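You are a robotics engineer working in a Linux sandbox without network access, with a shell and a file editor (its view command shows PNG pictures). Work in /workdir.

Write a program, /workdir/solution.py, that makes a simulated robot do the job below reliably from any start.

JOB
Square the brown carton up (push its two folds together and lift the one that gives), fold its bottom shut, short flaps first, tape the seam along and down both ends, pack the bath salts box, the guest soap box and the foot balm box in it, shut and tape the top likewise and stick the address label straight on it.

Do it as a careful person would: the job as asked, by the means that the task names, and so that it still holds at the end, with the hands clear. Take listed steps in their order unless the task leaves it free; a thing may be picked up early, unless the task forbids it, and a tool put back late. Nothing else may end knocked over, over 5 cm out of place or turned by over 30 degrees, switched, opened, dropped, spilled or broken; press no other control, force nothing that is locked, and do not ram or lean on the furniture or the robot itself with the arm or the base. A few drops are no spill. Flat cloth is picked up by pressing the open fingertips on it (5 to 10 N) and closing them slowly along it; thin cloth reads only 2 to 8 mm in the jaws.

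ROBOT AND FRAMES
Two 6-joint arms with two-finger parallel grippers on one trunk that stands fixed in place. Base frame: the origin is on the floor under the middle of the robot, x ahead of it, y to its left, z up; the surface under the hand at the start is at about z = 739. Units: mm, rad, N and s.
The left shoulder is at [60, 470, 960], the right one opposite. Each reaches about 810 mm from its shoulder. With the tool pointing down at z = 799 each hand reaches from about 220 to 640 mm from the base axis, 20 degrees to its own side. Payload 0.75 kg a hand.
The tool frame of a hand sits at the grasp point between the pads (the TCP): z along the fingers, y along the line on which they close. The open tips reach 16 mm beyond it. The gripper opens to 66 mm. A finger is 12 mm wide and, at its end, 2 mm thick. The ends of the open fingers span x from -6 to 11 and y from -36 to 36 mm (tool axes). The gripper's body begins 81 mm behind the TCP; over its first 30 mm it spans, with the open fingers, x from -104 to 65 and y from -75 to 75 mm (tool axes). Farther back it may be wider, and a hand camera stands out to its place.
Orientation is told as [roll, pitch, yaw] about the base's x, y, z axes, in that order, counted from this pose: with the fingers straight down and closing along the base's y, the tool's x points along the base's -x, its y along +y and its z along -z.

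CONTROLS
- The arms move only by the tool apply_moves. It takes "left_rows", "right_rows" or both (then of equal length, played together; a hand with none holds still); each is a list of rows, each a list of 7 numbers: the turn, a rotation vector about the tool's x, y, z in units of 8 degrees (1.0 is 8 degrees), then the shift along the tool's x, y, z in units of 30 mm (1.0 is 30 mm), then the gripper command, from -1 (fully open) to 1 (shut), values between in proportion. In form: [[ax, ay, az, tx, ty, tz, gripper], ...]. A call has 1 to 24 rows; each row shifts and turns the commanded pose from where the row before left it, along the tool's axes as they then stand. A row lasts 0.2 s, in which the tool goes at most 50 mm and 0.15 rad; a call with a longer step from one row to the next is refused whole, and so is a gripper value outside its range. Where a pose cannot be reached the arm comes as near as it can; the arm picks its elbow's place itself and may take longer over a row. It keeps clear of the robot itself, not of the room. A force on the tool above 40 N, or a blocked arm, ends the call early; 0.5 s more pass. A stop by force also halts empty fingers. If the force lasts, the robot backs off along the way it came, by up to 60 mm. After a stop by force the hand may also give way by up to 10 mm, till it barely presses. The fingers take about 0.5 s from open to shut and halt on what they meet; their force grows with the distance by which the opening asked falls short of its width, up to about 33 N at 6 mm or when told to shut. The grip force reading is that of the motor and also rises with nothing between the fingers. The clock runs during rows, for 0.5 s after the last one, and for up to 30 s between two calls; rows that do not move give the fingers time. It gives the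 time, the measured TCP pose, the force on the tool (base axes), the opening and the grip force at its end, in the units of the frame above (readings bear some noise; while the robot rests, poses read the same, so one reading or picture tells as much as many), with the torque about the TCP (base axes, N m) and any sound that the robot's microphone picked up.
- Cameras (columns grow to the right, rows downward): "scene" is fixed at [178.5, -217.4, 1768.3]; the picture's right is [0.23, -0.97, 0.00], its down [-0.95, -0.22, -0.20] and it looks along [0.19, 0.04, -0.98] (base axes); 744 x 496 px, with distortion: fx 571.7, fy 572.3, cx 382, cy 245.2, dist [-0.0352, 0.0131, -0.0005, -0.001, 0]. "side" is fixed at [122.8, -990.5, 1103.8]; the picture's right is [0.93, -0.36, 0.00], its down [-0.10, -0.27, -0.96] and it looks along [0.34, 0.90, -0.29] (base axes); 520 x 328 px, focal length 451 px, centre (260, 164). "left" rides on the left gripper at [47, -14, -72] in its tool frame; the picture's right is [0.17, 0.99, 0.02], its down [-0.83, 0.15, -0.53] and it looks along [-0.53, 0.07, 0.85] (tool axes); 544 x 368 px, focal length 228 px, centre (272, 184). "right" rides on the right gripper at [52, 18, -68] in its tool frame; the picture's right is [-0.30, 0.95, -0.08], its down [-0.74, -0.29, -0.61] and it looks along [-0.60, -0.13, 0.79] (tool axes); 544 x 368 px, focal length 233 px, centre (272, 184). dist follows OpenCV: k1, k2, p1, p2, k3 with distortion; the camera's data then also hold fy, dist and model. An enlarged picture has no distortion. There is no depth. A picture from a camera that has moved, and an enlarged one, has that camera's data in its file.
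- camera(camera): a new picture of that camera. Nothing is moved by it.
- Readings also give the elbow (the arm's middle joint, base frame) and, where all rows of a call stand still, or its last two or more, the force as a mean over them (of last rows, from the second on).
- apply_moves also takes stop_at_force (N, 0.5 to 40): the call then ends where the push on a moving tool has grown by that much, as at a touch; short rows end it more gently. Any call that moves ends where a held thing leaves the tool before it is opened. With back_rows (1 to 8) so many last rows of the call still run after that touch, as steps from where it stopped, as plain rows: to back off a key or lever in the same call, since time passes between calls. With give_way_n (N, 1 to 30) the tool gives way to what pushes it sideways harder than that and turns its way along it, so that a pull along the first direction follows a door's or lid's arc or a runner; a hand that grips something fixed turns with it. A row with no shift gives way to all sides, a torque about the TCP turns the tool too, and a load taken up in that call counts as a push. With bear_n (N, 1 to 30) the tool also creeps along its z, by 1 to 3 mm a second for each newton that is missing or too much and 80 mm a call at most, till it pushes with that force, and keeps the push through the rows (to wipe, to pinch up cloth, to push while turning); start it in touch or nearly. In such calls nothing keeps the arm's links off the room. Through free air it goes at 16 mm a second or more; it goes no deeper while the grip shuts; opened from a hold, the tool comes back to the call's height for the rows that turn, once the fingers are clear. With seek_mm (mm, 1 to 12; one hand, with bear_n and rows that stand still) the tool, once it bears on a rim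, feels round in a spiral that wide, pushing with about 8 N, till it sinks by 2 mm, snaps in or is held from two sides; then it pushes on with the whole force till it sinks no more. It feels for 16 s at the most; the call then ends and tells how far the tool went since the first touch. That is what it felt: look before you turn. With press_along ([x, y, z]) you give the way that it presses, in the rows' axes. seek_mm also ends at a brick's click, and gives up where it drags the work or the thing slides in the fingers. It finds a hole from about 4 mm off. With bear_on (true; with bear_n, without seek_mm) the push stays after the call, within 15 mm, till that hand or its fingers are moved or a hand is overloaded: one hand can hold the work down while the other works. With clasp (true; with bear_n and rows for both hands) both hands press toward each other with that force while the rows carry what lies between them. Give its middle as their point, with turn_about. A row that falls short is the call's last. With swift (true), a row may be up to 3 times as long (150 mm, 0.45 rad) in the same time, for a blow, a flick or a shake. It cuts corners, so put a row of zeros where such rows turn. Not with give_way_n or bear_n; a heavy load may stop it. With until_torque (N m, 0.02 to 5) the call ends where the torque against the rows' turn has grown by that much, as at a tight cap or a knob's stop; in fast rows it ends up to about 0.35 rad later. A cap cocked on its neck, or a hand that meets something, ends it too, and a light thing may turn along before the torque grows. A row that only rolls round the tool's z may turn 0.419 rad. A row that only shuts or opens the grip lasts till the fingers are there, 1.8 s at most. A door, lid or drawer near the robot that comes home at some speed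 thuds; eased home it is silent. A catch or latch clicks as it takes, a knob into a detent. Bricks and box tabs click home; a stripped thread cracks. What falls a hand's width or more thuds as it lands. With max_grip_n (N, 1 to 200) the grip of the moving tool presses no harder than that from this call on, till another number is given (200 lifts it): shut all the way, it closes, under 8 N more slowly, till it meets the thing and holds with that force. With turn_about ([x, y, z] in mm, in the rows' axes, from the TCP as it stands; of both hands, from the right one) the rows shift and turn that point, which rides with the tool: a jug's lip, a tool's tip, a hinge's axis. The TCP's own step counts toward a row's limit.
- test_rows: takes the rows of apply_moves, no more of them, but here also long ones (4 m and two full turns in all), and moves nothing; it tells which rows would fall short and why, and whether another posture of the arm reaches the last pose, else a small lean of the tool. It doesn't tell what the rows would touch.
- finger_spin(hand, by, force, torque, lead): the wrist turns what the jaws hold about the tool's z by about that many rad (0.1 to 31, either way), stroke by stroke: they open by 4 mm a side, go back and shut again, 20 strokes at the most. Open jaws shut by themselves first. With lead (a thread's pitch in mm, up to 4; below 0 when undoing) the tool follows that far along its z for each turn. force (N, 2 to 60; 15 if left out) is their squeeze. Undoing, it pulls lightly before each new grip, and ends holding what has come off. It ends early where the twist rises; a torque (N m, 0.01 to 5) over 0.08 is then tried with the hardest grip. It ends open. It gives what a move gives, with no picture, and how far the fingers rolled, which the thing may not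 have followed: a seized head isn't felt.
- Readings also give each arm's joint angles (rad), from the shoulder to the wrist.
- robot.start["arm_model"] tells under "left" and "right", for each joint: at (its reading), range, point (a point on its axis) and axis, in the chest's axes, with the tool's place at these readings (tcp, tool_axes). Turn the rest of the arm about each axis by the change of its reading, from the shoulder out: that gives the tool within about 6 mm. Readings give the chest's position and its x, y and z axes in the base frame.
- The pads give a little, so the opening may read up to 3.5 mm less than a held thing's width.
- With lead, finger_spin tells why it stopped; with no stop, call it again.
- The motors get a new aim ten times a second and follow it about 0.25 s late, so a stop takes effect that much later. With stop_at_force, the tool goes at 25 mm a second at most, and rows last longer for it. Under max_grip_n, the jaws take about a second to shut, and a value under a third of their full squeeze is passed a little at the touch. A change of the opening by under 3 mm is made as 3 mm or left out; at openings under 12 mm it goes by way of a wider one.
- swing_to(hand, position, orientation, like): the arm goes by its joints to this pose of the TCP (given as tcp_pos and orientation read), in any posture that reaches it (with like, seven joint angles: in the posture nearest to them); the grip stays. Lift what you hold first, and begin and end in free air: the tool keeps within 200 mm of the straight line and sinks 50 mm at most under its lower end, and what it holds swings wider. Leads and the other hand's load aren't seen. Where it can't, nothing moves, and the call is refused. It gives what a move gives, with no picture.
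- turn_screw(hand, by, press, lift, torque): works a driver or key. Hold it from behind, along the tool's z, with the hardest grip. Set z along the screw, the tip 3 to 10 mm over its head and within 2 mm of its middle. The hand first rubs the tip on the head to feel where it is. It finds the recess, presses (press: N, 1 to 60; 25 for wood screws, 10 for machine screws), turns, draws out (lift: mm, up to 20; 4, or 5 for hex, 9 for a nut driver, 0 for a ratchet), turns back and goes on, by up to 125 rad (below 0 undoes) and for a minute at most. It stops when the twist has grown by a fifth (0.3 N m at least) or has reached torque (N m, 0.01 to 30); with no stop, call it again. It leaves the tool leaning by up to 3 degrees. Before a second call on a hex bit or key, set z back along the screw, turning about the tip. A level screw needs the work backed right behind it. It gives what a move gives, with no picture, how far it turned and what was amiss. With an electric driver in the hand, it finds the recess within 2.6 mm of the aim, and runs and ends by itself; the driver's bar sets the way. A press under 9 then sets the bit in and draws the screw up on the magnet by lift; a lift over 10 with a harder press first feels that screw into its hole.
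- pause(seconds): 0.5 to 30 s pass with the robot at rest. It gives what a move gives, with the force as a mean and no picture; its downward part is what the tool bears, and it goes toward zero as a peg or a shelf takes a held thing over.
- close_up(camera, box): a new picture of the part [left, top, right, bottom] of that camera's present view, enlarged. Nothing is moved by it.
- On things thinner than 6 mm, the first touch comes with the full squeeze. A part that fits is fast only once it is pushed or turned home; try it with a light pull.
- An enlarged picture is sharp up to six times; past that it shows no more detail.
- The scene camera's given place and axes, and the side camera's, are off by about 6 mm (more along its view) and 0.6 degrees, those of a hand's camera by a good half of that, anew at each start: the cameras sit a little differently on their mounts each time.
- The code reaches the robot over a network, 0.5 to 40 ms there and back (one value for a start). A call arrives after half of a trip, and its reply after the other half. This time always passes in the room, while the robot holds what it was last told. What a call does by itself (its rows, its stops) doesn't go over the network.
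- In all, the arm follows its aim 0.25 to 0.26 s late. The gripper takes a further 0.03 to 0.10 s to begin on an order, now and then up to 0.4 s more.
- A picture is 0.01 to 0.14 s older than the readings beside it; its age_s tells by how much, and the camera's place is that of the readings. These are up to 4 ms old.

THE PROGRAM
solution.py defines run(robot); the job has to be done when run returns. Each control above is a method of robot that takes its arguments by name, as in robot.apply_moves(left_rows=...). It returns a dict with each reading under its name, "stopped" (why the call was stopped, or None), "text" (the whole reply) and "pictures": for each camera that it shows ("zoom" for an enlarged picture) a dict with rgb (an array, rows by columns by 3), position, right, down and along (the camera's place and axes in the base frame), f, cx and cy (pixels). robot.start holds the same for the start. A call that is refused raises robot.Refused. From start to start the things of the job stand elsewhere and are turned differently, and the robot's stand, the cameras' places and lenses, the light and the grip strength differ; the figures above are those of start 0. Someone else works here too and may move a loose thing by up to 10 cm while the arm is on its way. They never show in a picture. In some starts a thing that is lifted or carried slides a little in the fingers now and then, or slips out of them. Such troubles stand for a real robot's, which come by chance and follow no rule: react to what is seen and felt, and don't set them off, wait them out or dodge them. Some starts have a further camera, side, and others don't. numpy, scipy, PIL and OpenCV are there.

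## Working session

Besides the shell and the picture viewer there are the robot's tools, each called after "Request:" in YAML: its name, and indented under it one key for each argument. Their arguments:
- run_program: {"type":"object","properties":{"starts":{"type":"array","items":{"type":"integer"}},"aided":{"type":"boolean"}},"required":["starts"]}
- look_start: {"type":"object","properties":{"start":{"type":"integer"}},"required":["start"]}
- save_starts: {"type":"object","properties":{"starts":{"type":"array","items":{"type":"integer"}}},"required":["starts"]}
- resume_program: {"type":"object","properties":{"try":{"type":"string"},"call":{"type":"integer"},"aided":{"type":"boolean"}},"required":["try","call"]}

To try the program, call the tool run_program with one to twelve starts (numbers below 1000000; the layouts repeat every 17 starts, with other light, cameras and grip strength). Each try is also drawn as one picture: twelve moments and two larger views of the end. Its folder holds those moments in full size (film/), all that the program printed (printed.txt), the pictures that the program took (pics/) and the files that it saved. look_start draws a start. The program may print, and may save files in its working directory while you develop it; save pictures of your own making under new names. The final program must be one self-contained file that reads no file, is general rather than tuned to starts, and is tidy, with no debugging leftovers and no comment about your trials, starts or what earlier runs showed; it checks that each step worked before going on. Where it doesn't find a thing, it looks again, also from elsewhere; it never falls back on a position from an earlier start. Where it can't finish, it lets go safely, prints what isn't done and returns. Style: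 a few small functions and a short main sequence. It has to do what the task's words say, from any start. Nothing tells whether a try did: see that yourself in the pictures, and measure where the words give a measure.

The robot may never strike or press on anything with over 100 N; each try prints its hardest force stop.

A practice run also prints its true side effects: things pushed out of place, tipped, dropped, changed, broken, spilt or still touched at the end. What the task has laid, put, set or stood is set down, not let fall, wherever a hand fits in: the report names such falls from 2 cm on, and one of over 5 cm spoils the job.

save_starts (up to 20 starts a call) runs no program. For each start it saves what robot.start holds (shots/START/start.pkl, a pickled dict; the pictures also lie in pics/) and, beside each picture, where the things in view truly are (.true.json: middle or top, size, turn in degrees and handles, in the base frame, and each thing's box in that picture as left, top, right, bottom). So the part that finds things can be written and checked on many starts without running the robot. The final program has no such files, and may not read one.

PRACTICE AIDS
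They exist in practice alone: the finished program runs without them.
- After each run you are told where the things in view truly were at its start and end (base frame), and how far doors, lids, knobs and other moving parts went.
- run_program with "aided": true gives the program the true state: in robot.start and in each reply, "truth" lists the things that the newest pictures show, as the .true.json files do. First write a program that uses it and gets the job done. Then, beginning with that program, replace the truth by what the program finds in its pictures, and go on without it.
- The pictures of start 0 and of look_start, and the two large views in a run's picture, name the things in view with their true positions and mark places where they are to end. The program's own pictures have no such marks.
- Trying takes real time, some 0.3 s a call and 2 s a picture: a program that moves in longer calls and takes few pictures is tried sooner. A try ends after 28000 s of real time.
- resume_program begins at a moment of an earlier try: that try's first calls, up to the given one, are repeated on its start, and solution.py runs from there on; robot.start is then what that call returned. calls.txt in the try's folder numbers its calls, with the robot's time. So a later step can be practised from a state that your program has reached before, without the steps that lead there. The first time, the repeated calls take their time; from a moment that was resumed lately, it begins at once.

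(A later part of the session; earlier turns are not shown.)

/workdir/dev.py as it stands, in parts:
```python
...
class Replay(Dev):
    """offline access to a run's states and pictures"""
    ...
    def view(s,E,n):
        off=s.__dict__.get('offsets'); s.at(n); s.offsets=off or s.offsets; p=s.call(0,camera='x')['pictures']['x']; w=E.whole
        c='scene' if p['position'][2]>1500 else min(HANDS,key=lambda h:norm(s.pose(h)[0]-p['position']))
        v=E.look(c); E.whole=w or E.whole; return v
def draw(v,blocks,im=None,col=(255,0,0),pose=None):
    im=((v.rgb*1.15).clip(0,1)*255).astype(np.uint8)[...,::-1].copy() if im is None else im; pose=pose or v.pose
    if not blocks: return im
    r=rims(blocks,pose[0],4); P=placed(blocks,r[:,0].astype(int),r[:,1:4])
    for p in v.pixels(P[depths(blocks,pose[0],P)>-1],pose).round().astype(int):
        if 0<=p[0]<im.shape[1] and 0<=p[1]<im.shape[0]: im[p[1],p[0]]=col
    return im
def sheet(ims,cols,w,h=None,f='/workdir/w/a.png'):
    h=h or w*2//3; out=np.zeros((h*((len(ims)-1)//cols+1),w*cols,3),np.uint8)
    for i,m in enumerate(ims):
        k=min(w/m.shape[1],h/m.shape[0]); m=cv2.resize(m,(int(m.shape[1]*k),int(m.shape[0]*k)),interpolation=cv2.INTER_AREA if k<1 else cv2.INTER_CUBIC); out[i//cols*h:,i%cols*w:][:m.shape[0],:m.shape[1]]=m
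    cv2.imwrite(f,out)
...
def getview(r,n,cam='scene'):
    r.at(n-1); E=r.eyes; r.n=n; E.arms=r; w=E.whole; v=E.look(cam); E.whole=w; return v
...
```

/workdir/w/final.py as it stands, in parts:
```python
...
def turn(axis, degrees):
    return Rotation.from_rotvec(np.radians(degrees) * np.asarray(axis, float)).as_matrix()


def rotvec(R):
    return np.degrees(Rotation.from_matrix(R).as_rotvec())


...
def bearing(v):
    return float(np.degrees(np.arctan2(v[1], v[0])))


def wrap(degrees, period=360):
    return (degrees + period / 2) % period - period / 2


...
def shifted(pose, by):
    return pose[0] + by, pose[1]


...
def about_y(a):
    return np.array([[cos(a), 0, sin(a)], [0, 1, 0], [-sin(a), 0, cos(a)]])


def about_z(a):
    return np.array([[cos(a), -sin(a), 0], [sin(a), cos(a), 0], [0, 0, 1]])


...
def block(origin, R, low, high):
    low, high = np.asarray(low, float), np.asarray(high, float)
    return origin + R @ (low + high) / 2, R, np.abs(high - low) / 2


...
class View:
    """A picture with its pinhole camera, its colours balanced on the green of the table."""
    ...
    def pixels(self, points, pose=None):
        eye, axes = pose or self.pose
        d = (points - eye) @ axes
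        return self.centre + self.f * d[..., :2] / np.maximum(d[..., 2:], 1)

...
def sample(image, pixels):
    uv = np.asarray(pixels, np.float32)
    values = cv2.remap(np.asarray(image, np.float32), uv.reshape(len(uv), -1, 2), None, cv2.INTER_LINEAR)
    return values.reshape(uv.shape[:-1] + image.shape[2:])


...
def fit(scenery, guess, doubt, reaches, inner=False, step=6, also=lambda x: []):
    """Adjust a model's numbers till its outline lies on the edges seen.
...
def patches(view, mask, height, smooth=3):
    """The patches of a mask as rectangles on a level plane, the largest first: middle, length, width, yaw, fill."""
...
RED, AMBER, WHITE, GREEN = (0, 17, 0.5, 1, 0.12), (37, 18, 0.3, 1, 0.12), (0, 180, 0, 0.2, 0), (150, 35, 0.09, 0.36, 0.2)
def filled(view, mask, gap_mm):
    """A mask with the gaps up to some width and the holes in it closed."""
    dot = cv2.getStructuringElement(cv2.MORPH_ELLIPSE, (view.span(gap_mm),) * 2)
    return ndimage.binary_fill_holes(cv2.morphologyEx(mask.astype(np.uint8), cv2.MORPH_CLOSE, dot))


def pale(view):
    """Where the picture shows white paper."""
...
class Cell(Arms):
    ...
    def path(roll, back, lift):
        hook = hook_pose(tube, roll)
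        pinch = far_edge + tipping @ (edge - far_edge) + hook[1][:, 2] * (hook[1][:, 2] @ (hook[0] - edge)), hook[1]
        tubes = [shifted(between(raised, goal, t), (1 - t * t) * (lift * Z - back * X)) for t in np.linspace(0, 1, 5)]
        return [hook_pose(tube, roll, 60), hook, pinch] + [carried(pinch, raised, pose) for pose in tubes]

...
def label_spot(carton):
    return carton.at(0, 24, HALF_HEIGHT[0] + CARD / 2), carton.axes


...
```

```bash
cd /workdir; cat src/a1_geom.py src/a2_solids.py src/c2_carton.py; cat dev.py | head -150
```

```text
import collections
import contextlib
import itertools
import re

import cv2
import numpy as np
from scipy import ndimage, optimize
from scipy.spatial.transform import Rotation

X, Y, Z = np.eye(3)
HANDS = ("left", "right")


class Failed(Exception):
    """A step of the job could not be done."""


class NoRoom(Failed):
    """No way was found to do something."""


class Mishap(Failed):
    """A step went wrong, but may be begun anew."""


# ---------------------------------------------------------------- geometry (mm, degrees)

def turn(axis, degrees):
    return Rotation.from_rotvec(np.radians(degrees) * np.asarray(axis, float)).as_matrix()


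def rotvec(R):
    return np.degrees(Rotation.from_matrix(R).as_rotvec())


def norm(v):
    return float(np.linalg.norm(v))


def unit(v):
    return np.asarray(v, float) / norm(v)


def sin(degrees):
    return np.sin(np.radians(degrees))


def cos(degrees):
    return np.cos(np.radians(degrees))


def heading(degrees):
    return np.array([cos(degrees), sin(degrees), 0.0])


def bearing(v):
    return float(np.degrees(np.arctan2(v[1], v[0])))


def wrap(degrees, period=360):
    return (degrees + period / 2) % period - period / 2


def leaning(toward, tilt, roll=0):
    """Tool axes with the fingers tilted from straight down toward a level direction."""
    z = sin(tilt) * toward - cos(tilt) * Z
    x = -cos(tilt) * toward - sin(tilt) * Z
    return np.column_stack([x, np.cross(z, x), z]) @ turn(Z, roll)


def tips_at(point, R):
    """The tool pose that puts the fingertips on a point."""
    return np.asarray(point, float) - R @ TIP, R


def tips_of(pose):
    return pose[0] + pose[1] @ TIP


def shifted(pose, by):
    return pose[0] + by, pose[1]


def between(a, b, t):
    return a[0] + t * (b[0] - a[0]), a[1] @ turn(rotvec(a[1].T @ b[1]), t)


# ---------------------------------------------------------------- the arms' kinematics

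TIP = np.array([2.5, 0, 16])
SHOULDER = {"left": np.array([60.0, 470, 960]), "right": np.array([60.0, -470, 960])}
LIMITS = np.array([[-175, 175], [-104, 70], [2, 178], [-175, 175], [-105, 126], [-175, 175]])


def about_y(a):
    return np.array([[cos(a), 0, sin(a)], [0, 1, 0], [-sin(a), 0, cos(a)]])


def about_z(a):
    return np.array([[cos(a), -sin(a), 0], [sin(a), cos(a), 0], [0, 0, 1]])


def outward(hand, point):
    """The level direction from a shoulder to a point."""
    return heading(bearing(point - SHOULDER[hand]))


def forward(hand, q):
    upper = about_z(q[0]) @ about_y(q[1])
    lower = upper @ about_y(q[2])
    R = lower @ about_z(q[3]) @ about_y(q[4]) @ about_z(q[5])
    return SHOULDER[hand] + upper @ [60, 0, 300] + 300 * lower[:, 2] + 200 * R[:, 2], R


def postures(hand, pose):
    """Both sets of joint angles that give a tool pose; none where it is too far."""
    d = pose[0] - 200 * pose[1][:, 2] - SHOULDER[hand]
    upper, crook = np.hypot(60, 300), bearing([300, 60])
    if norm(d) > 598:
        return []
    bend = np.degrees(np.arccos(max(-1, (d @ d - upper ** 2 - 300 ** 2) / (600 * upper))))
    lift = bearing([d[2], norm(d[:2])]) - bearing([upper + 300 * cos(bend), 300 * sin(bend)]) - crook
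    M = (about_z(bearing(d)) @ about_y(lift + bend + crook)).T @ pose[1]
    nod = np.degrees(np.arccos(np.clip(M[2, 2], -1, 1)))
    return [np.array([bearing(d), lift, bend + crook, bearing(s * M[:2, 2]), s * nod,
                      bearing([-s * M[2, 0], s * M[2, 1]])]) for s in (1, -1)]


def stretch(hand, pose):
    """How far the wrist is from the shoulder."""
    return norm(pose[0] - 200 * pose[1][:, 2] - SHOULDER[hand])


def eased(hand, pose, length=580):
    """A pose, leaned about its fingertips as far as the arm's length asks for."""
    for tilt in range(0, 70, 2):
        leaned = tips_at(tips_of(pose), turn(np.cross(outward(hand, pose[0]), Z), tilt) @ pose[1])
        if stretch(hand, leaned) < length:
            break
    return leaned


def nearest(hand, pose, q):
    """The joint angles for a pose that lie nearest to q; None where it is too far."""
    return min((q + wrap(o - q) for o in postures(hand, pose)), key=lambda o: norm(o - q), default=None)


def nudged(hand, pose, q, by):
    """Where a pose that rides on the hand gets to when the joints turn on from q."""
    (p0, R0), (p1, R1) = forward(hand, q), forward(hand, q + by)
    return p1 + R1 @ R0.T @ (pose[0] - p0), R1 @ R0.T @ pose[1]


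def leeway(q):
    """Degrees left to the nearest joint limit, or to a wrist too straight to steer."""
    return float(min(*(q - LIMITS[:, 0]), *(LIMITS[:, 1] - q), abs(q[4]) - 12))


def follow(hand, q, path):
    """The joint angles at the end of a path begun at q, and the least leeway on it."""
    least, a = leeway(q), forward(hand, q)
    for b in path:
        n = int(max(norm(b[0] - a[0]) / 20, norm(rotvec(a[1].T @ b[1])) / 6)) + 1
        for k in range(1, n + 1):
            q = nearest(hand, between(a, b, k / n), q)
            if q is None:
                return q, -180
            least = min(least, leeway(q))
        a = b
    return q, least


def best_posture(hand, path):
    """The posture in which to begin a path, and the leeway that it keeps."""
    rated = [(q, follow(hand, q, path[1:])[1]) for q in postures(hand, path[0])]
    return max(rated, key=lambda r: min(r[1], 25) - abs(r[0][3]) / 30, default=(None, -180))


def place_with_wrist(hand, q, point):
    """Joint angles that bring the tool to a point with the wrist joints as in q."""
    q = q.copy()
    for _ in range(8):
        p = forward(hand, q)[0]
        if norm(point - p) < 0.1:
            break
        J = np.column_stack([forward(hand, q + e)[0] - p for e in 0.1 * np.eye(6)[:3]]) * 10
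        q[:3] += np.clip(np.linalg.solve(J.T @ J + 0.01 * np.eye(3), J.T @ (point - p)), -10, 10)
        q[2] = np.clip(q[2], 30, 170)
    return q


# ---------------------------------------------------------------- solids, as lists of blocks

def block(origin, R, low, high):
    low, high = np.asarray(low, float), np.asarray(high, float)
    return origin + R @ (low + high) / 2, R, np.abs(high - low) / 2


def finger_blocks(pose, width):
    slices = (4, 16, 8, 5), (-14, 4, 14, 11), (-34, -14, 21, 18), (-75, -34, 29, 22)
    return [block(*pose, [-x, s * width / 2, low], [x, s * (width / 2 + y), high])
            for low, high, x, y in slices for s in (1, -1)]


def body_blocks(hand, pose):
    """The gripper's body with its cameras, the wrist and the forearm."""
    parts = (([-30, -75, -100], [30, 75, -77]), ([-112, -26, -138], [15, 26, -95]),
             ([15, -28, -90], [68, 28, -64]), ([-36, -36, -225], [36, 36, -125]))
    blocks = [block(*pose, *part) for part in parts]
    for q in postures(hand, pose)[:1]:
        blocks.append(block(pose[0] - 200 * pose[1][:, 2], about_z(q[0]) @ about_y(q[1] + q[2]),
                            [-30, -30, -300], [30, 30, 20]))
    return blocks


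def gaps(some, others):
    """How far each block is at least from each of the others; below 0 they overlap."""
    ca, Ra, ha = (np.array(v)[:, None] for v in zip(*some))
    cb, Rb, hb = (np.array(v)[None] for v in zip(*others))
    A, B = np.broadcast_arrays(Ra.swapaxes(-1, -2), Rb.swapaxes(-1, -2))
    across = np.cross(A[:, :, :, None], B[:, :, None]).reshape(*A.shape[:2], 9, 3) + 1e-9
    axes = np.concatenate([A, B, across / np.linalg.norm(across, axis=-1, keepdims=True)], axis=2)
    spans = sum((np.abs(axes @ R) * h[:, :, None]).sum(-1) for R, h in ((Ra, ha), (Rb, hb)))
    return (np.abs((axes * (ca - cb)[:, :, None]).sum(-1)) - spans).max(-1)


def hand_blocks(hand, pose, width=66):
    return finger_blocks(pose, width) + body_blocks(hand, pose)


def gap(some, others):
    return float(gaps(some, others).min()) if some and others else np.inf


def corners(blocks):
    return np.array([c + R @ (h * s) for c, R, h in blocks for s in itertools.product((1, -1), repeat=3)])


TRUNK = [block(np.zeros(3), np.eye(3), [-200, -600, 600], [175, 600, 830])]


# ---------------------------------------------------------------- the carton

LONG, WIDE, CARD, FLAP = 220, 150, 3.6, 76.5
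HALF_HEIGHT = 50.6, 46.7
BROWN = 38, 28, 0.16, 0.62, 0.12


class Carton(collections.namedtuple("Carton", "middle axes corner flaps", defaults=[90, (0,) * 8])):
    """The axes run along the front wall, to the back and toward the first four flaps.
    Walls and flaps go in the order front, right, back, left."""

    @property
    def yaw(self):
        return bearing(self.axes[:, 0])

    def at(self, *place):
        return self.middle + self.axes @ place

    def blocks(self):
        blocks, side = [], about_z(self.corner) @ X
        for i, (along, at) in enumerate(((X, -side * WIDE), (side, X * LONG), (-X, side * WIDE), (-side, -X * LONG))):
            R = self.axes @ np.array([[along[0], -along[1], 0], [along[1], along[0], 0], Z])
            c = self.at(*at / 2) - R[:, 1] * CARD / 2
            half, height = (LONG, WIDE)[i % 2] / 2, HALF_HEIGHT[i % 2]
            blocks.append((c, R, np.array([half, CARD / 2, height])))
            for end, angle in (1, self.flaps[i]), (-1, self.flaps[i + 4]):
                F = R @ np.array([X, [0, cos(angle), end * sin(angle)], [0, -end * sin(angle), cos(angle)]])
                blocks.append((c + end * (height * R[:, 2] + FLAP / 2 * F[:, 2]), F,
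                               np.array([half - CARD, CARD / 2, FLAP / 2])))
        return blocks


def lying(x, y, table, yaw, corner=2):
    """The carton on its front wall, whose middle is at x, y."""
    ex = heading(yaw)
    middle = np.array([x, y, table + CARD]) + WIDE / 2 * (cos(corner) * ex + sin(corner) * Z)
    return Carton(middle, np.column_stack([ex, Z, np.cross(ex, Z)]), corner)
"""development harness: loads src/*.py into this namespace, logs, saves state for resume"""
import glob, pickle, time, traceback, os
for f in sorted(glob.glob('/workdir/src/*.py')): exec(compile(open(f).read(),f,'exec'))
np.set_printoptions(precision=1,suppress=True,linewidth=200)
from lib0 import project as proj0
import io
def dumps(d,me):
    class P(pickle.Pickler):
        def persistent_id(_,o): return 'me' if o is me else None
    f=io.BytesIO(); P(f).dump(d); return f.getvalue()
def loads(x,me):
    class U(pickle.Unpickler):
        def persistent_load(_,i): return me
    return U(io.BytesIO(x)).load()
def _vs(v): return {**{k:x for k,x in v.__dict__.items() if k not in('rgb','hue','vivid','bright','hiding')},'shape':v.hue.shape}
def _vl(v,d): v.__dict__.update(d); v.hue=np.broadcast_to(0,d['shape'])
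View.__getstate__,View.__setstate__=_vs,_vl
class Dev(Cell):
    def __init__(s,robot,resume=None):
        s.n=0; s.hist={}; s.log=open('log.txt','w'); s.v={}; s.truth={}; s.t0=time.time()
        if resume:
            s.robot=robot
            s.hist={k:v for k,v in pickle.load(open(f'/workdir/runs/{resume[0]}/hist.pkl','rb')).items() if k<=resume[1]}
            s.n=resume[1]; s.rising={h:0 for h in HANDS}; s.__dict__.update(loads(s.hist[s.n],s))
            s.__dict__.setdefault('edges',[(X,176),(-Y,-380)])
            if 'push' not in s.__dict__: s.push={h:Z*s.__dict__.get('load',{h:0})[h] for h in HANDS}
        else:
            Cell.__init__(s,robot); s.cams={c:{**p,'rgb':p['rgb'][:,:,:0]} for c,p in s.now['pictures'].items()}; s.note(s.now)
    def say(s,*a): print(f'[{s.n}]',*[round(x,1) if isinstance(x,float) else x for x in a],file=s.log,flush=True)
    def note(s,r):
        for t in r.get('truth',[]): s.truth[t['name'].replace('brown carton ','')]={**t,'n':s.n}
    def save(s,disk=False):
        d={k:v for k,v in s.__dict__.items() if k not in('robot','hist','log','t0','say','trace')}; d['now']={k:v for k,v in s.now.items() if k not in('pictures','truth','text')}
        s.hist[s.n]=dumps(d,s)
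        if disk: pickle.dump(s.hist,open('hist.pkl','wb'))
    def call(s,name,**kw):
        s.save(); s.n+=1
        r=Arms.call(s,name,**kw); s.note(r)
        if name in('camera','close_up'):
            pic=list(r['pictures'].values())[0]; pickle.dump(pic,open(f'p{s.n:04d}.pkl','wb'))
        if name=='apply_moves':
            extra=[l for l in r['text'].split('\n') if not l.startswith(('left_','right_','chest','t:','right joints allow','left joints allow','stops so far'))]
            if r['stopped'] or extra: s.say('STOP',extra)
        return r
    def move(s,left=None,right=None,rest=0,**kw):
        f=s.__dict__.pop('trace',None)
        if not f or not s.truth or not getattr(s,'tracing',1): return Arms.move(s,left,right,rest=rest,**kw)
        P=as_paths(left,right); N=max(map(len,P.values()))
        for i in range(N):
            ok=Arms.move(s,**{h:p[min(i,len(p)-1)] for h,p in P.items()},rest=rest*(i==N-1),**kw)
            try: s.angles(*f(i))
            except KeyError: s.angles()
            if not ok: return False
        return True
    def show(s,*hs):
        for h in hs or HANDS:
            p,R=s.pose(h); c=s.aim[h]
            s.say(h[0],'tips',s.tips(h),'e',p-c[0],'F',s.now[h+'_force'],'w',s.width(h))
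    def zoom(s,c,P,half):
        pic=s.cams[c]; u,v=proj0(pic,P)[0]; H,W=pic['rgb'].shape[:2]
        d=min(half*pic['f']/((np.array(P)-pic['position'])@pic['along']),W/2); a=d*H/W
        u=np.clip(u,d,W-d); v=np.clip(v,a,H-a)
        r=s.call('close_up',camera=c,box=[int(u-d),int(v-a),int(u+d),int(v+a)])['pictures']['zoom']
        cv2.imwrite(f'z{s.n:04d}.jpg',r['rgb'][...,::-1]); return r
    def snap(s,c):
        r=s.call('camera',camera=c)['pictures'][c]; cv2.imwrite(f'z{s.n:04d}.jpg',r['rgb'][...,::-1]); return r
    def angles(s,*pre):
        f=s.truth.get('brown carton',{})
        s.say(*pre,' '.join(f"{''.join(w[0] for w in k.split())}={t['now']:.0f}" for k,t in sorted(s.truth.items()) if 'now' in t and t['n']==s.n and abs(t['now'])>=1.5 and not(getattr(s,'quiet',0) and abs(t['now']-90)<3.5)),
              '|',*s.fresh([f.get(k) for k in('centre','yaw','tilt')]) if f.get('n')==s.n else '')
    def fresh(s,v):
        o=getattr(s,'lastc',None); w=np.r_[v[0],v[1],v[2] or 0]
        if o is not None and np.abs(o-w).max()<1.5: return ''
        s.lastc=w; return [w]
def harness(body,resume=None):
    def run(robot):
        b=Dev(robot,resume)
        try: body(b)
        except Exception: b.say(traceback.format_exc()[-900:])
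        b.save(True); b.say('END t',b.now['t'],'real',time.time()-b.t0)
    return run
STEPS=[survey,square_up,seal,turn_over,pack,seal,stick_label,return_gun]
def steps(b,first=0,last=8):
    b.quiet=1; b.tracing=0
    for i in range(max(first,b.n>0),last): STEPS[i](b); b.park(); b.say('== done',i,STEPS[i].__name__,np.r_[b.workplace.middle[:2],b.workplace.yaw] if i in(1,3) else '')
def tcarton(b):
    """true frame: centre, ex, n (front->back normal), up (toward bottom flaps), theta"""
    P={k:np.array(b.truth[k]['centre']) for k in('brown carton','back wall','left wall','right wall') if k in b.truth}
    if len(P)<3: return 0*Z,X,Y,Z,0
    if 'brown carton' in P and 'back wall' in P: C=(P['brown carton']+P['back wall'])/2
    else: C=(P['left wall']+P['right wall'])/2
    ex=unit(C-P['left wall'] if 'left wall' in P else P['right wall']-C); w=unit(P['back wall']-C if 'back wall' in P else C-P['brown carton'])
    up=unit(np.cross(ex,w)); return C,ex,np.cross(up,ex),up,0
def hgap(b,L=None,R=None):
    L=L or b.aim['left']; R=R or b.aim['right']
    return round(gaps(body_blocks('left',L)+finger_blocks(L,33*(1-b.grip['left'])),body_blocks('right',R)+finger_blocks(R,33*(1-b.grip['right']))).min())
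class Replay(Dev):
    """offline access to a run's states and pictures"""
    def __init__(s,d):
        s.d=d if '/' in d else '/workdir/runs/'+d; s.hist=pickle.load(open(s.d+'/hist.pkl','rb')); s.pics=sorted(int(f[-8:-4]) for f in glob.glob(s.d+'/p[0-9]*.pkl'))
    def at(s,n): s.__dict__.update(loads(s.hist[n],s)); return s
    def call(s,name,**kw):
        p=pickle.load(open(f'{s.d}/p{s.n:04d}.pkl','rb')); return {'pictures':{kw['camera']:p,'zoom':p}}
    def view(s,E,n):
        off=s.__dict__.get('offsets'); s.at(n); s.offsets=off or s.offsets; p=s.call(0,camera='x')['pictures']['x']; w=E.whole
        c='scene' if p['position'][2]>1500 else min(HANDS,key=lambda h:norm(s.pose(h)[0]-p['position']))
        v=E.look(c); E.whole=w or E.whole; return v
def draw(v,blocks,im=None,col=(255,0,0),pose=None):
    im=((v.rgb*1.15).clip(0,1)*255).astype(np.uint8)[...,::-1].copy() if im is None else im; pose=pose or v.pose
    if not blocks: return im
    r=rims(blocks,pose[0],4); P=placed(blocks,r[:,0].astype(int),r[:,1:4])
    for p in v.pixels(P[depths(blocks,pose[0],P)>-1],pose).round().astype(int):
        if 0<=p[0]<im.shape[1] and 0<=p[1]<im.shape[0]: im[p[1],p[0]]=col
    return im
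def sheet(ims,cols,w,h=None,f='/workdir/w/a.png'):
    h=h or w*2//3; out=np.zeros((h*((len(ims)-1)//cols+1),w*cols,3),np.uint8)
    for i,m in enumerate(ims):
        k=min(w/m.shape[1],h/m.shape[0]); m=cv2.resize(m,(int(m.shape[1]*k),int(m.shape[0]*k)),interpolation=cv2.INTER_AREA if k<1 else cv2.INTER_CUBIC); out[i//cols*h:,i%cols*w:][:m.shape[0],:m.shape[1]]=m
    cv2.imwrite(f,out)
def tgun(b):
    t=b.truth['red tape gun']; c=np.array(t['centre']); d=unit(c-t['handles'][0]); y=-b.pose('right')[1][:,1]
    z=unit(np.cross(d,y)); return c,np.column_stack([d,np.cross(z,d),z])@about_z(-10.2)
def getview(r,n,cam='scene'):
    r.at(n-1); E=r.eyes; r.n=n; E.arms=r; w=E.whole; v=E.look(cam); E.whole=w; return v
def multi(*cases):
    """cases: (rundir, call, body); picks the one whose recorded time matches"""
    def run(robot):
        d,n,body=min(cases,key=lambda c:(lambda r:abs(r.now['t']-robot.start['t'])+norm(np.subtract(r.now['right_tcp_pos'],robot.start.get('right_tcp_pos',r.now['right_tcp_pos']))))(Replay(c[0]).at(c[1])))
        harness(body,(d,n))(robot)
    return run
```

```bash
cd /workdir; for d in $(ls -d runs/1[01]*_start* runs/9[0-9]*_start* runs/09*_start* 2>/dev/null); do if [ -f $d/log.txt ] && grep -q "label lies" $d/log.txt; then echo -n "$(basename $d) "; grep "\] label" $d/log.txt | sed 's/np.float64//g; s/array//g; s/\([0-9]\.[0-9]\)[0-9]*/\1/g' | tr '\n' ' '; echo; fi; done; cat w/t2.py | head -40; cat dry.py | head -70
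```

```text
103_start20 [518] label (([-10.3,   0.5,   0. ]), (0.2)) [544] label lies [10.9  1.2  0. ] 0.3 
107_start26 [575] label (([-13.6,   1. ,   0. ]), (0.5)) [597] label lies [12.1 -0.5  0. ] -0.7 
107_start32 [573] label (([-12.5,   1.4,   0. ]), (-2.7)) [595] label lies [12.6  1.   0. ] 2.3 
107_start33 [656] label (([-12.8,  -0.4,   0. ]), (-0.1)) [678] label lies [11.1 -2.4  0. ] -0.1 
111_start30 [597] label (([-10.4,  -4.2,   0. ]), (0.3)) [619] label lies [11.1  0.7  0. ] -0.5 
112_start19 [666] label (([-8.3,  0.6,  0. ]), (2.0)) [687] label lies [ 6.6 -0.4  0. ] -2.0 
112_start27 [612] label (([-8.3,  0.9,  0. ]), (-1.5)) [636] label lies [8.7 2.5 0. ] 1.8 
114_start22 [806] label (([-6.7,  2.2,  0. ]), (0.2)) [828] label lies [ 8.1 -1.   0. ] -0.0 
114_start34 [705] label (([-5.9, -4.8,  0. ]), (-0.7)) [727] label lies [9.7 0.6 0. ] 0.4 
114_start35 [737] label (([-7. ,  0.2,  0. ]), (0.7)) [759] label lies [ 6.6 -1.6  0. ] -1.4 
114_start38 [600] label (([-8.6,  1.8,  0. ]), (1.3)) [622] label lies [ 6.5 -1.2  0. ] -0.5 
114_start40 [616] label (([-7.3,  0.1,  0. ]), (-0.3)) [637] label lies [ 7.4 -1.6  0. ] 0.5 
114_start46 [676] label (([-11.9,  -1.8,   0. ]), (0.9)) [698] label lies [15.4  1.2  0. ] 0.4 
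114_start47 [593] label (([-16.6,   0.9,   0. ]), (2.0)) [616] label lies [14.9 -2.1  0. ] -2.5 
114_start49 [662] label (([-8. ,  1.5,  0. ]), (3.2)) [684] label lies [ 6.4 -0.4  0. ] -2.8 
119_start22 [615] label (([-5.4, -0.5,  0. ]), (-0.5)) [637] label lies [6.4 1.9 0. ] 0.3 
119_start37 [641] label (([-1. ,  4.5,  0. ]), (-1.2)) [662] label lies [3.8 2.3 0. ] 3.0 
119_start39 [685] label (([-13.9,   0.3,   0. ]), (1.0)) [706] label lies [13.1 -2.   0. ] -1.2 
119_start41 [601] label (([-3.3,  1.1,  0. ]), (-2.6)) [623] label lies [ 4.4 -1.5  0. ] 2.8 
119_start42 [632] label (([-0.9,  5.2,  0. ]), (-1.5)) [653] label lies [ 7.5 -1.5  0. ] 2.2 
119_start43 [744] label (([-17.1,  -1.8,   0. ]), (-0.1)) [766] label lies [14.3  2.6  0. ] -1.0 
119_start44 [601] label (([-5.6,  1.9,  0. ]), (-3.6)) [624] label lies [6.8 0.7 0. ] 3.8 
119_start46 [611] label (([-14. ,  -2.2,   0. ]), (1.6)) [633] label lies [14.5 -1.4  0. ] -1.6 
119_start50 [646] label (([-17.4,  -2. ,   0. ]), (0.8)) [667] label lies [14.4  0.7  0. ] -0.7 
import sys; sys.path[:0]=['/workdir']
from dev import *
np.set_printoptions(precision=0)
cells=pickle.load(open('/workdir/w/cells.pkl','rb'))
def one(k):
    c=cells[k]; c.gun_home=c.gun; return [find_workplace(c,u) for u in (0,1)]
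if not os.path.exists('w/wp.pkl') or len(sys.argv)>1: pickle.dump([[tuple(x) for x in w] for w in multiprocessing.Pool(2).map(one,range(17))],open('w/wp.pkl','wb'))
WP=[[Carton(*x) for x in w] for w in pickle.load(open('w/wp.pkl','rb'))]
if __name__=='__main__':
  seen=set()
  for k,w in enumerate(WP):
    for c in w:
        key=(*c.middle[:2].round(),round(c.yaw),c.flaps[4])
        if key in seen: continue
        seen.add(key); P=lambda s:carried(USUAL_HOLD,ORIGIN,gun_at(c,*s)); out=[]
        for lean in 61,72,82:
            p=[P(s) for s in READY+UP_AND_OVER+ALONG+OVER+[(-END+6,44,lean),(-END+6,10,lean)]]
            out.append('%d r%d t%d l%d'%(max(stretch('right',x) for x in p[-2:]),best_posture('right',p)[1],gap(hand_blocks('right',p[-1],22),TRUNK),gap(gun_blocks(gun_at(c,-END,10,lean)),hand_blocks('left',steady_pose(c),0))))
        print(k,np.array(key),'R',round(stretch('right',P((END+4,22,-44)))),round(stretch('right',P((END-6,54,-46)))),'L',round(stretch('right',P(OVER[-1]))),' | '.join(out))
"""dry run of solution.py on an ideal robot with blind (stubbed) vision. usage: dry.py  (resume state)  |  import: mock(cell)"""
import sys,os,re,pickle,inspect; sys.path.insert(0,'/workdir'); os.makedirs('/workdir/w/dry',exist_ok=True); os.chdir('/workdir/w/dry')
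import dev
from dev import *
class FV:
    pose=(np.array([200,-200,1700.]),np.eye(3)); hiding=[]
    def mask(s,c): return 0
    def pixels(s,p): return 0
dev.sample=lambda *a:np.zeros(1)
dev.fit=lambda sc,guess,*a,**k:(np.array(guess,float),np.ones(4))
_pin,_sl=dev.pin_ledge,dev.see_lying
dev.slip_under=lambda c,f:c.move(right=[fold_pose(f,0,o) for o in (28,0)])
dev.pin_ledge=lambda c,a:c.move([pin_pose(flat_frame(c,c.flat),a,0,h) for h in (45,4)])
dev.see_lying=lambda c,angles,f:_sl(c,[19] if len(angles)>1 else angles,f)
dev.tape_shows=lambda *a:np.ones(3); dev.tape_shows.dbg=np.ones(1)
dev.patches=lambda *a:[]; dev.refind_label=lambda v,l:l
dev.flap_angle=lambda v,c,s,e:e
dev.Eyes.look=dev.Eyes.around=lambda *a,**k:FV()
class Mock:
    Refused=ValueError
    def __init__(s,c):
        s.c=c; s.now=dict(c.now); s.aim=dict(c.sent); s.q={h:c.joints(h)-c.offsets[h] for h in HANDS}; s.bad={}; s.t=0; s.hold=2.5
        dev.find_box=lambda v,name,floor:(c.solids[name] or [c.carton])[0]; dev.refind_box=lambda v,n,b,f:b; dev.find_gun=lambda v,t:c.gun; dev.refind_gun=lambda v,g:g; dev.refind_gun.dbg=0,0; dev.find_label=lambda v,h,shortest=0:c.label if h<c.table+80 else (np.r_[label_spot(c.carton)[0][:2],h],c.carton.axes)
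    def flag(s,kind,val):
        st=[f'{f.function}:{f.lineno}' for f in inspect.stack(0) if '/src/' in f.filename and 'b_arms' not in f.filename or f.function=='body'][:2]
        k=(kind,'<'.join(st)); s.bad[k]=min(s.bad.get(k,999),val)
    def apply_moves(s,**kw):
        for i in range(max(len(kw.get(h+'_rows',[])) for h in HANDS)):
            s.t+=.2
            for h in HANDS:
                if h+'_rows' not in kw: continue
                p,R=s.aim[h]; r=np.array(kw[h+'_rows'][i]); assert norm(r[:3])*8<=8.6 and norm(r[3:6])*30<=50
                s.aim[h]=p,R=p+R@r[3:6]*30,R@turn(r[:3],8); q=nearest(h,(p,R),s.q[h])
                if q is None: s.flag(h+' far',598-norm(p-200*R[:,2]-SHOULDER[h]))
                else:
                    s.q[h]=q; room=min(*(q-LIMITS[:,0]),*(LIMITS[:,1]-q))
                    if room<0: s.flag(h+' j%d'%(1+np.argmin(np.minimum(q-LIMITS[:,0],LIMITS[:,1]-q))),room)
                if s.c.push[h].any(): p,R=nudged(h,(p,R),s.q[h],-force_lead(h,s.q[h],s.c.push[h])-friction_lead(h,s.q[h],s.c.rising[h],s.c.push[h][2]))
                q=np.radians(s.q[h]*([-1,1,1,-1,1,-1] if h=='left' else 1)); w=33*(1-r[6])
                fs=[f.function for f in inspect.stack(0)] if w<1 else []
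                if w<1: w=50 if 'pick_box' in fs else 21 if 'pick_gun' in fs else s.now[h+'_grip_width'] if s.now[h+'_grip_width'] in(50,21) else 2.5
                s.now.update({h+'_tcp_pos':list(p),h+'_orientation':list(Rotation.from_matrix(R@DOWN).as_euler('xyz')),h+'_grip_width':w,h+'_joint angles':list(np.insert(q,2,0))})
                if i%2==0 and r[:6].any():
                    B=hand_blocks(h,(p,R),w); o=HANDS[h=='left']
                    g=gap(B,hand_blocks(o,s.aim[o],s.now[o+'_grip_width']))
                    if g<int(os.environ.get('AA',4)): s.flag('arm-arm',g)
                    for k,b in [(k,b) for k,b in s.c.solids.items() if b and len(b[0])==3]:
                        g=gap(B[8:] if k in BOXES or k=='gun' else B,b)
                        if g<(16 if k=='trunk' else -21 if k=='carton' and h=='right' and p[1]<-60 else -9 if k=='feeder' and abs(R[2,1])>.7 else 3): s.flag(h+' '+k,g)
        return {**s.now,'t':s.t,'text':'t: heard: rip, snap','stopped':None}
    def pause(s,seconds): s.t+=seconds; return {**s.now,'t':s.t,'text':'t:','stopped':None}
    def swing_to(s,**k): return s.pause(0)
    def report(s): return '; '.join(f'{k[0]} {v:.0f} {k[1]}' for k,v in s.bad.items())
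def go(b):
    n=b.n; b.robot=Mock(b); b.zoom=b.snap=b.save=lambda *a,**k:None; b.truth={}; err=''
    try: solution.body(b)
    except Failed as e:
        tb=e.__traceback__; fs=[]
        while tb: fs.append(tb); tb=tb.tb_next
        err='FAILED '+str(e)+' '+'<'.join(f'{f.tb_frame.f_code.co_name}:{f.tb_lineno}' for f in fs[:-4:-1]); L=fs[-1].tb_frame.f_locals
        if 'goals' in L:
            for h,p in as_paths(L['left'],L['right']).items():
                q=L['goals'][h][0]
                for i,x in enumerate(p):
                    q=None if q is None else nearest(h,x,q)
                    if q is None or leeway(q)<0: err+=f' {h}[{i}] {None if q is None else q.round()} {stretch(h,x):.0f}'; break
    except Exception: err=" ".join(l.strip() for l in traceback.format_exc().split("\n")[-5:] if "^^" not in l)[-200:]
    if os.environ.get('ALL'): print(open('log.txt').read())
    return 't=%.0f calls=%d '%(b.robot.t,b.n-n)+b.robot.report()+' '+err
def layout(k):
```

```bash
cd /workdir; cat > w/l5.py <<'E'
import sys; sys.path[:0]=['/workdir']
from dev import *
ims=[]; res=[]
def held(view,guess):
    mask=filled(view,pale(view),5)
    def pose(x): return np.r_[x[:2],guess[0][2]],about_z(x[2])
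    def blocks(x):
        (p,R),out=pose(x),[]
        p=p-57*R[:,0]
        for length,bend in (24,0),(20,.45),(25,.8),(45,1):
            F=R@about_y(bend*x[3]); out.append(block(p,F,[0,-38,-.2],[length,38,.2])); p=p+length*F[:,0]
        return out
    x,seen=max((fit(lambda x:[(view,view.pose,blocks(x),mask)],[*guess[0][:2],bearing(guess[1][:,0]),d],[10,10,8,15],(14,6,3),step=3) for d in (20,40)),key=lambda r:r[1][0])
    return pose(x),x,seen,blocks(x)
for d in sorted(glob.glob('/workdir/runs/1[01]*_start*')):
    if not os.path.exists(d+'/log.txt'): continue
    t=open(d+'/log.txt').read()
    if 'label lies' not in t: continue
    n=int(re.findall(r'\[(\d+)\] label \(',t)[-1]); old=float(re.findall(r'label \(.*float64\((.*?)\)',t)[-1]); lies=float(re.findall(r'label lies .*\] (\S+)',t)[-1])
    r=Replay(d); v=getview(r,n); m,A=shifted(label_spot(r.carton),103*Z)
    P,x,seen,B=held(v,(m,A)); a=rotvec(A.T@P[1])[2]
    print(d[-11:],A.T@(P[0]-m),'%.1f want %.1f old %.1f droop %.0f seen %.2f'%(a,old+lies,old,x[3],seen[0])); res.append((a-old-lies,lies,old+lies))
    ims.append(draw(v,B,col=(0,0,255)))
print(np.sqrt((np.array(res)**2).mean(0))*10)
sheet(ims[-12:],4,460)
E
OMP_NUM_THREADS=1 python3 w/l5.py
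```

```text
103_start20 [1.4 1.  0. ] 0.8 want 0.6 old 0.3 droop 20 seen 1.00
107_start26 [0.3 0.7 0. ] 0.0 want -0.2 old 0.5 droop 21 seen 1.00
107_start32 [0.3 2.8 0. ] 0.0 want -0.5 old -2.8 droop 20 seen 1.00
107_start33 [ 1.  -0.5  0. ] -0.3 want -0.2 old -0.1 droop 19 seen 1.00
111_start30 [ 2.4 -4.4  0. ] -0.0 want -0.2 old 0.3 droop 19 seen 1.00
112_start19 [-0.1 -0.6  0. ] 0.1 want 0.0 old 2.0 droop 19 seen 0.99
112_start27 [0.7 1.9 0. ] 0.1 want 0.3 old -1.5 droop 19 seen 1.00
114_start22 [0.8 2.5 0. ] 0.6 want 0.3 old 0.3 droop 20 seen 0.99
114_start34 [ 3.3 -4.4  0. ] -0.2 want -0.3 old -0.7 droop 19 seen 1.00
114_start35 [ 3.9 -0.2  0. ] 0.0 want -0.6 old 0.8 droop 20 seen 1.00
114_start38 [0.4 1.8 0. ] 1.1 want 0.8 old 1.3 droop 20 seen 1.00
114_start40 [-0.2  0.7  0. ] 0.5 want 0.1 old -0.4 droop 19 seen 1.00
114_start46 [ 2.6 -2.5  0. ] -0.2 want 1.4 old 1.0 droop 20 seen 1.00
114_start47 [ 0.3 -0.1  0. ] -0.1 want -0.4 old 2.1 droop 20 seen 1.00
114_start49 [-1.5 -0.1  0. ] 0.4 want 0.5 old 3.3 droop 19 seen 0.99
119_start22 [ 1.4 -0.3  0. ] -0.1 want -0.2 old -0.5 droop 19 seen 0.99
119_start37 [0.3 6.8 0. ] 1.8 want 1.7 old -1.3 droop 22 seen 0.98
119_start39 [1.6 0.1 0. ] 0.4 want -0.2 old 1.0 droop 21 seen 1.00
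119_start41 [-0.6  3.3  0. ] 0.9 want 0.1 old -2.7 droop 20 seen 1.00
119_start42 [5.9 6.6 0. ] 0.7 want 0.7 old -1.5 droop 19 seen 1.00
119_start43 [-2.8 -2.2  0. ] -0.7 want -1.1 old -0.1 droop 19 seen 1.00
119_start44 [2.7 4.5 0. ] 0.7 want 0.1 old -3.7 droop 20 seen 1.00
119_start46 [ 2.1 -2.5  0. ] 0.7 want 0.1 old 1.7 droop 21 seen 1.00
119_start50 [-1.6 -2.3  0. ] 0.2 want 0.1 old 0.8 droop 21 seen 1.00
[ 4.8 17.3  6.2]
```

View /workdir/w/a.png

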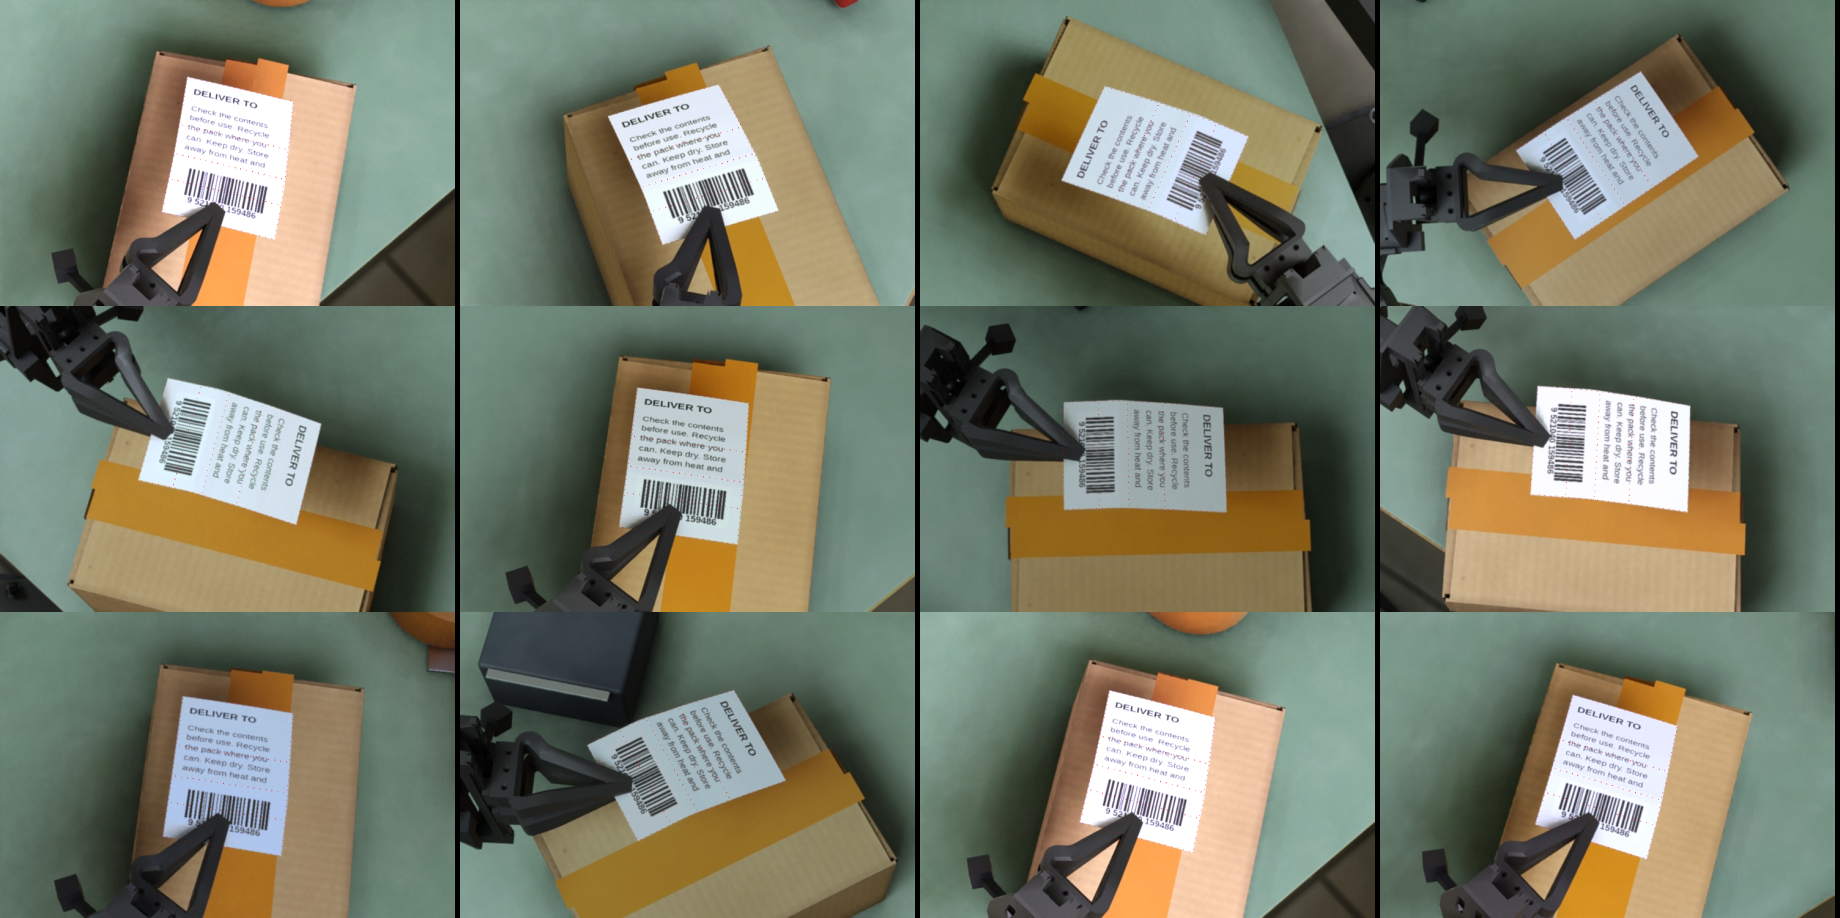

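```bash
cd /workdir; cat > w/g9.py <<'E'
import sys,json; sys.path[:0]=['/workdir']
from dev import *
def load(f,gain=None):
    p=json.load(open(f.replace('.png','.json'))); p['rgb']=cv2.imread(f)[...,::-1].copy(); v=View(p,gain); v.hiding=[]; return v
if __name__=='__main__':
    d='/workdir/runs/121_start56/pics/'
    print(open(d+'319_zoom.json').read()[:400])
    g=load(sorted(glob.glob(d+'*scene.png'))[1]).gain; v=load(d+'319_zoom.png',g); table=732
    for p in patches(v,v.mask(RED),table+43): print(p)
    m,L,W,yaw,f=[p for p in patches(v,v.mask(RED),table+43) if p[4]>.8][0]; yaw=wrap(yaw,180)+180
    R=about_z(yaw)@turn(X,180); o=m-R@[-153+L/2,-17.5,-14]; print(o,yaw); ims=[]
    for z in -29,-24:
        G=np.mgrid[-170:171:.4,-90:91:.4,:1].T[0]+[0,0,z]; im=(sample(v.rgb,v.pixels(o+G@R.T))*300).clip(0,255).astype(np.uint8)[...,::-1].copy()
        for x in range(-160,161,20):
            for y in range(-80,81,20): cv2.circle(im,(int((x+170)/.4),int((y+90)/.4)),1+2*(x%100==0 and y==0),(255,0,0),-1)
        ims.append(im)
    v=load(d+'778_right.png'.replace('778','326'),None) if 0 else v
    ims+= [cv2.imread(d+'326_right.png'),cv2.imread(d+'329_right.png')]
    sheet(ims,2,850,455)
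E
python3 w/g9.py | sed 's/np.float64//g'; grep -l "tape gun is not" runs/*/log.txt
```

```text
{"position": [304.0, -57.3, 1731.2], "right": [-0.2079, -0.9781, 0.0], "down": [-0.9541, 0.2028, -0.2205], "along": [0.2156, -0.0458, -0.9754], "f": 763.9, "cx": 224.5, "cy": 303.0, "age_s": 0.081}
(array([ 639.6, -625.4,  775. ]), 102.53498840332031, 32.20260238647461, 162.26532745361328, 0.9197812268319691)
(array([ 528.4, -550.5,  775. ]), 62.40684509277344, 22.94120216369629, 163.89485931396484, 0.7218652515387611)
[ 548.  -577.7  761. ] 162.26532745361328
runs/112_start22/log.txt
runs/114_start45/log.txt
```

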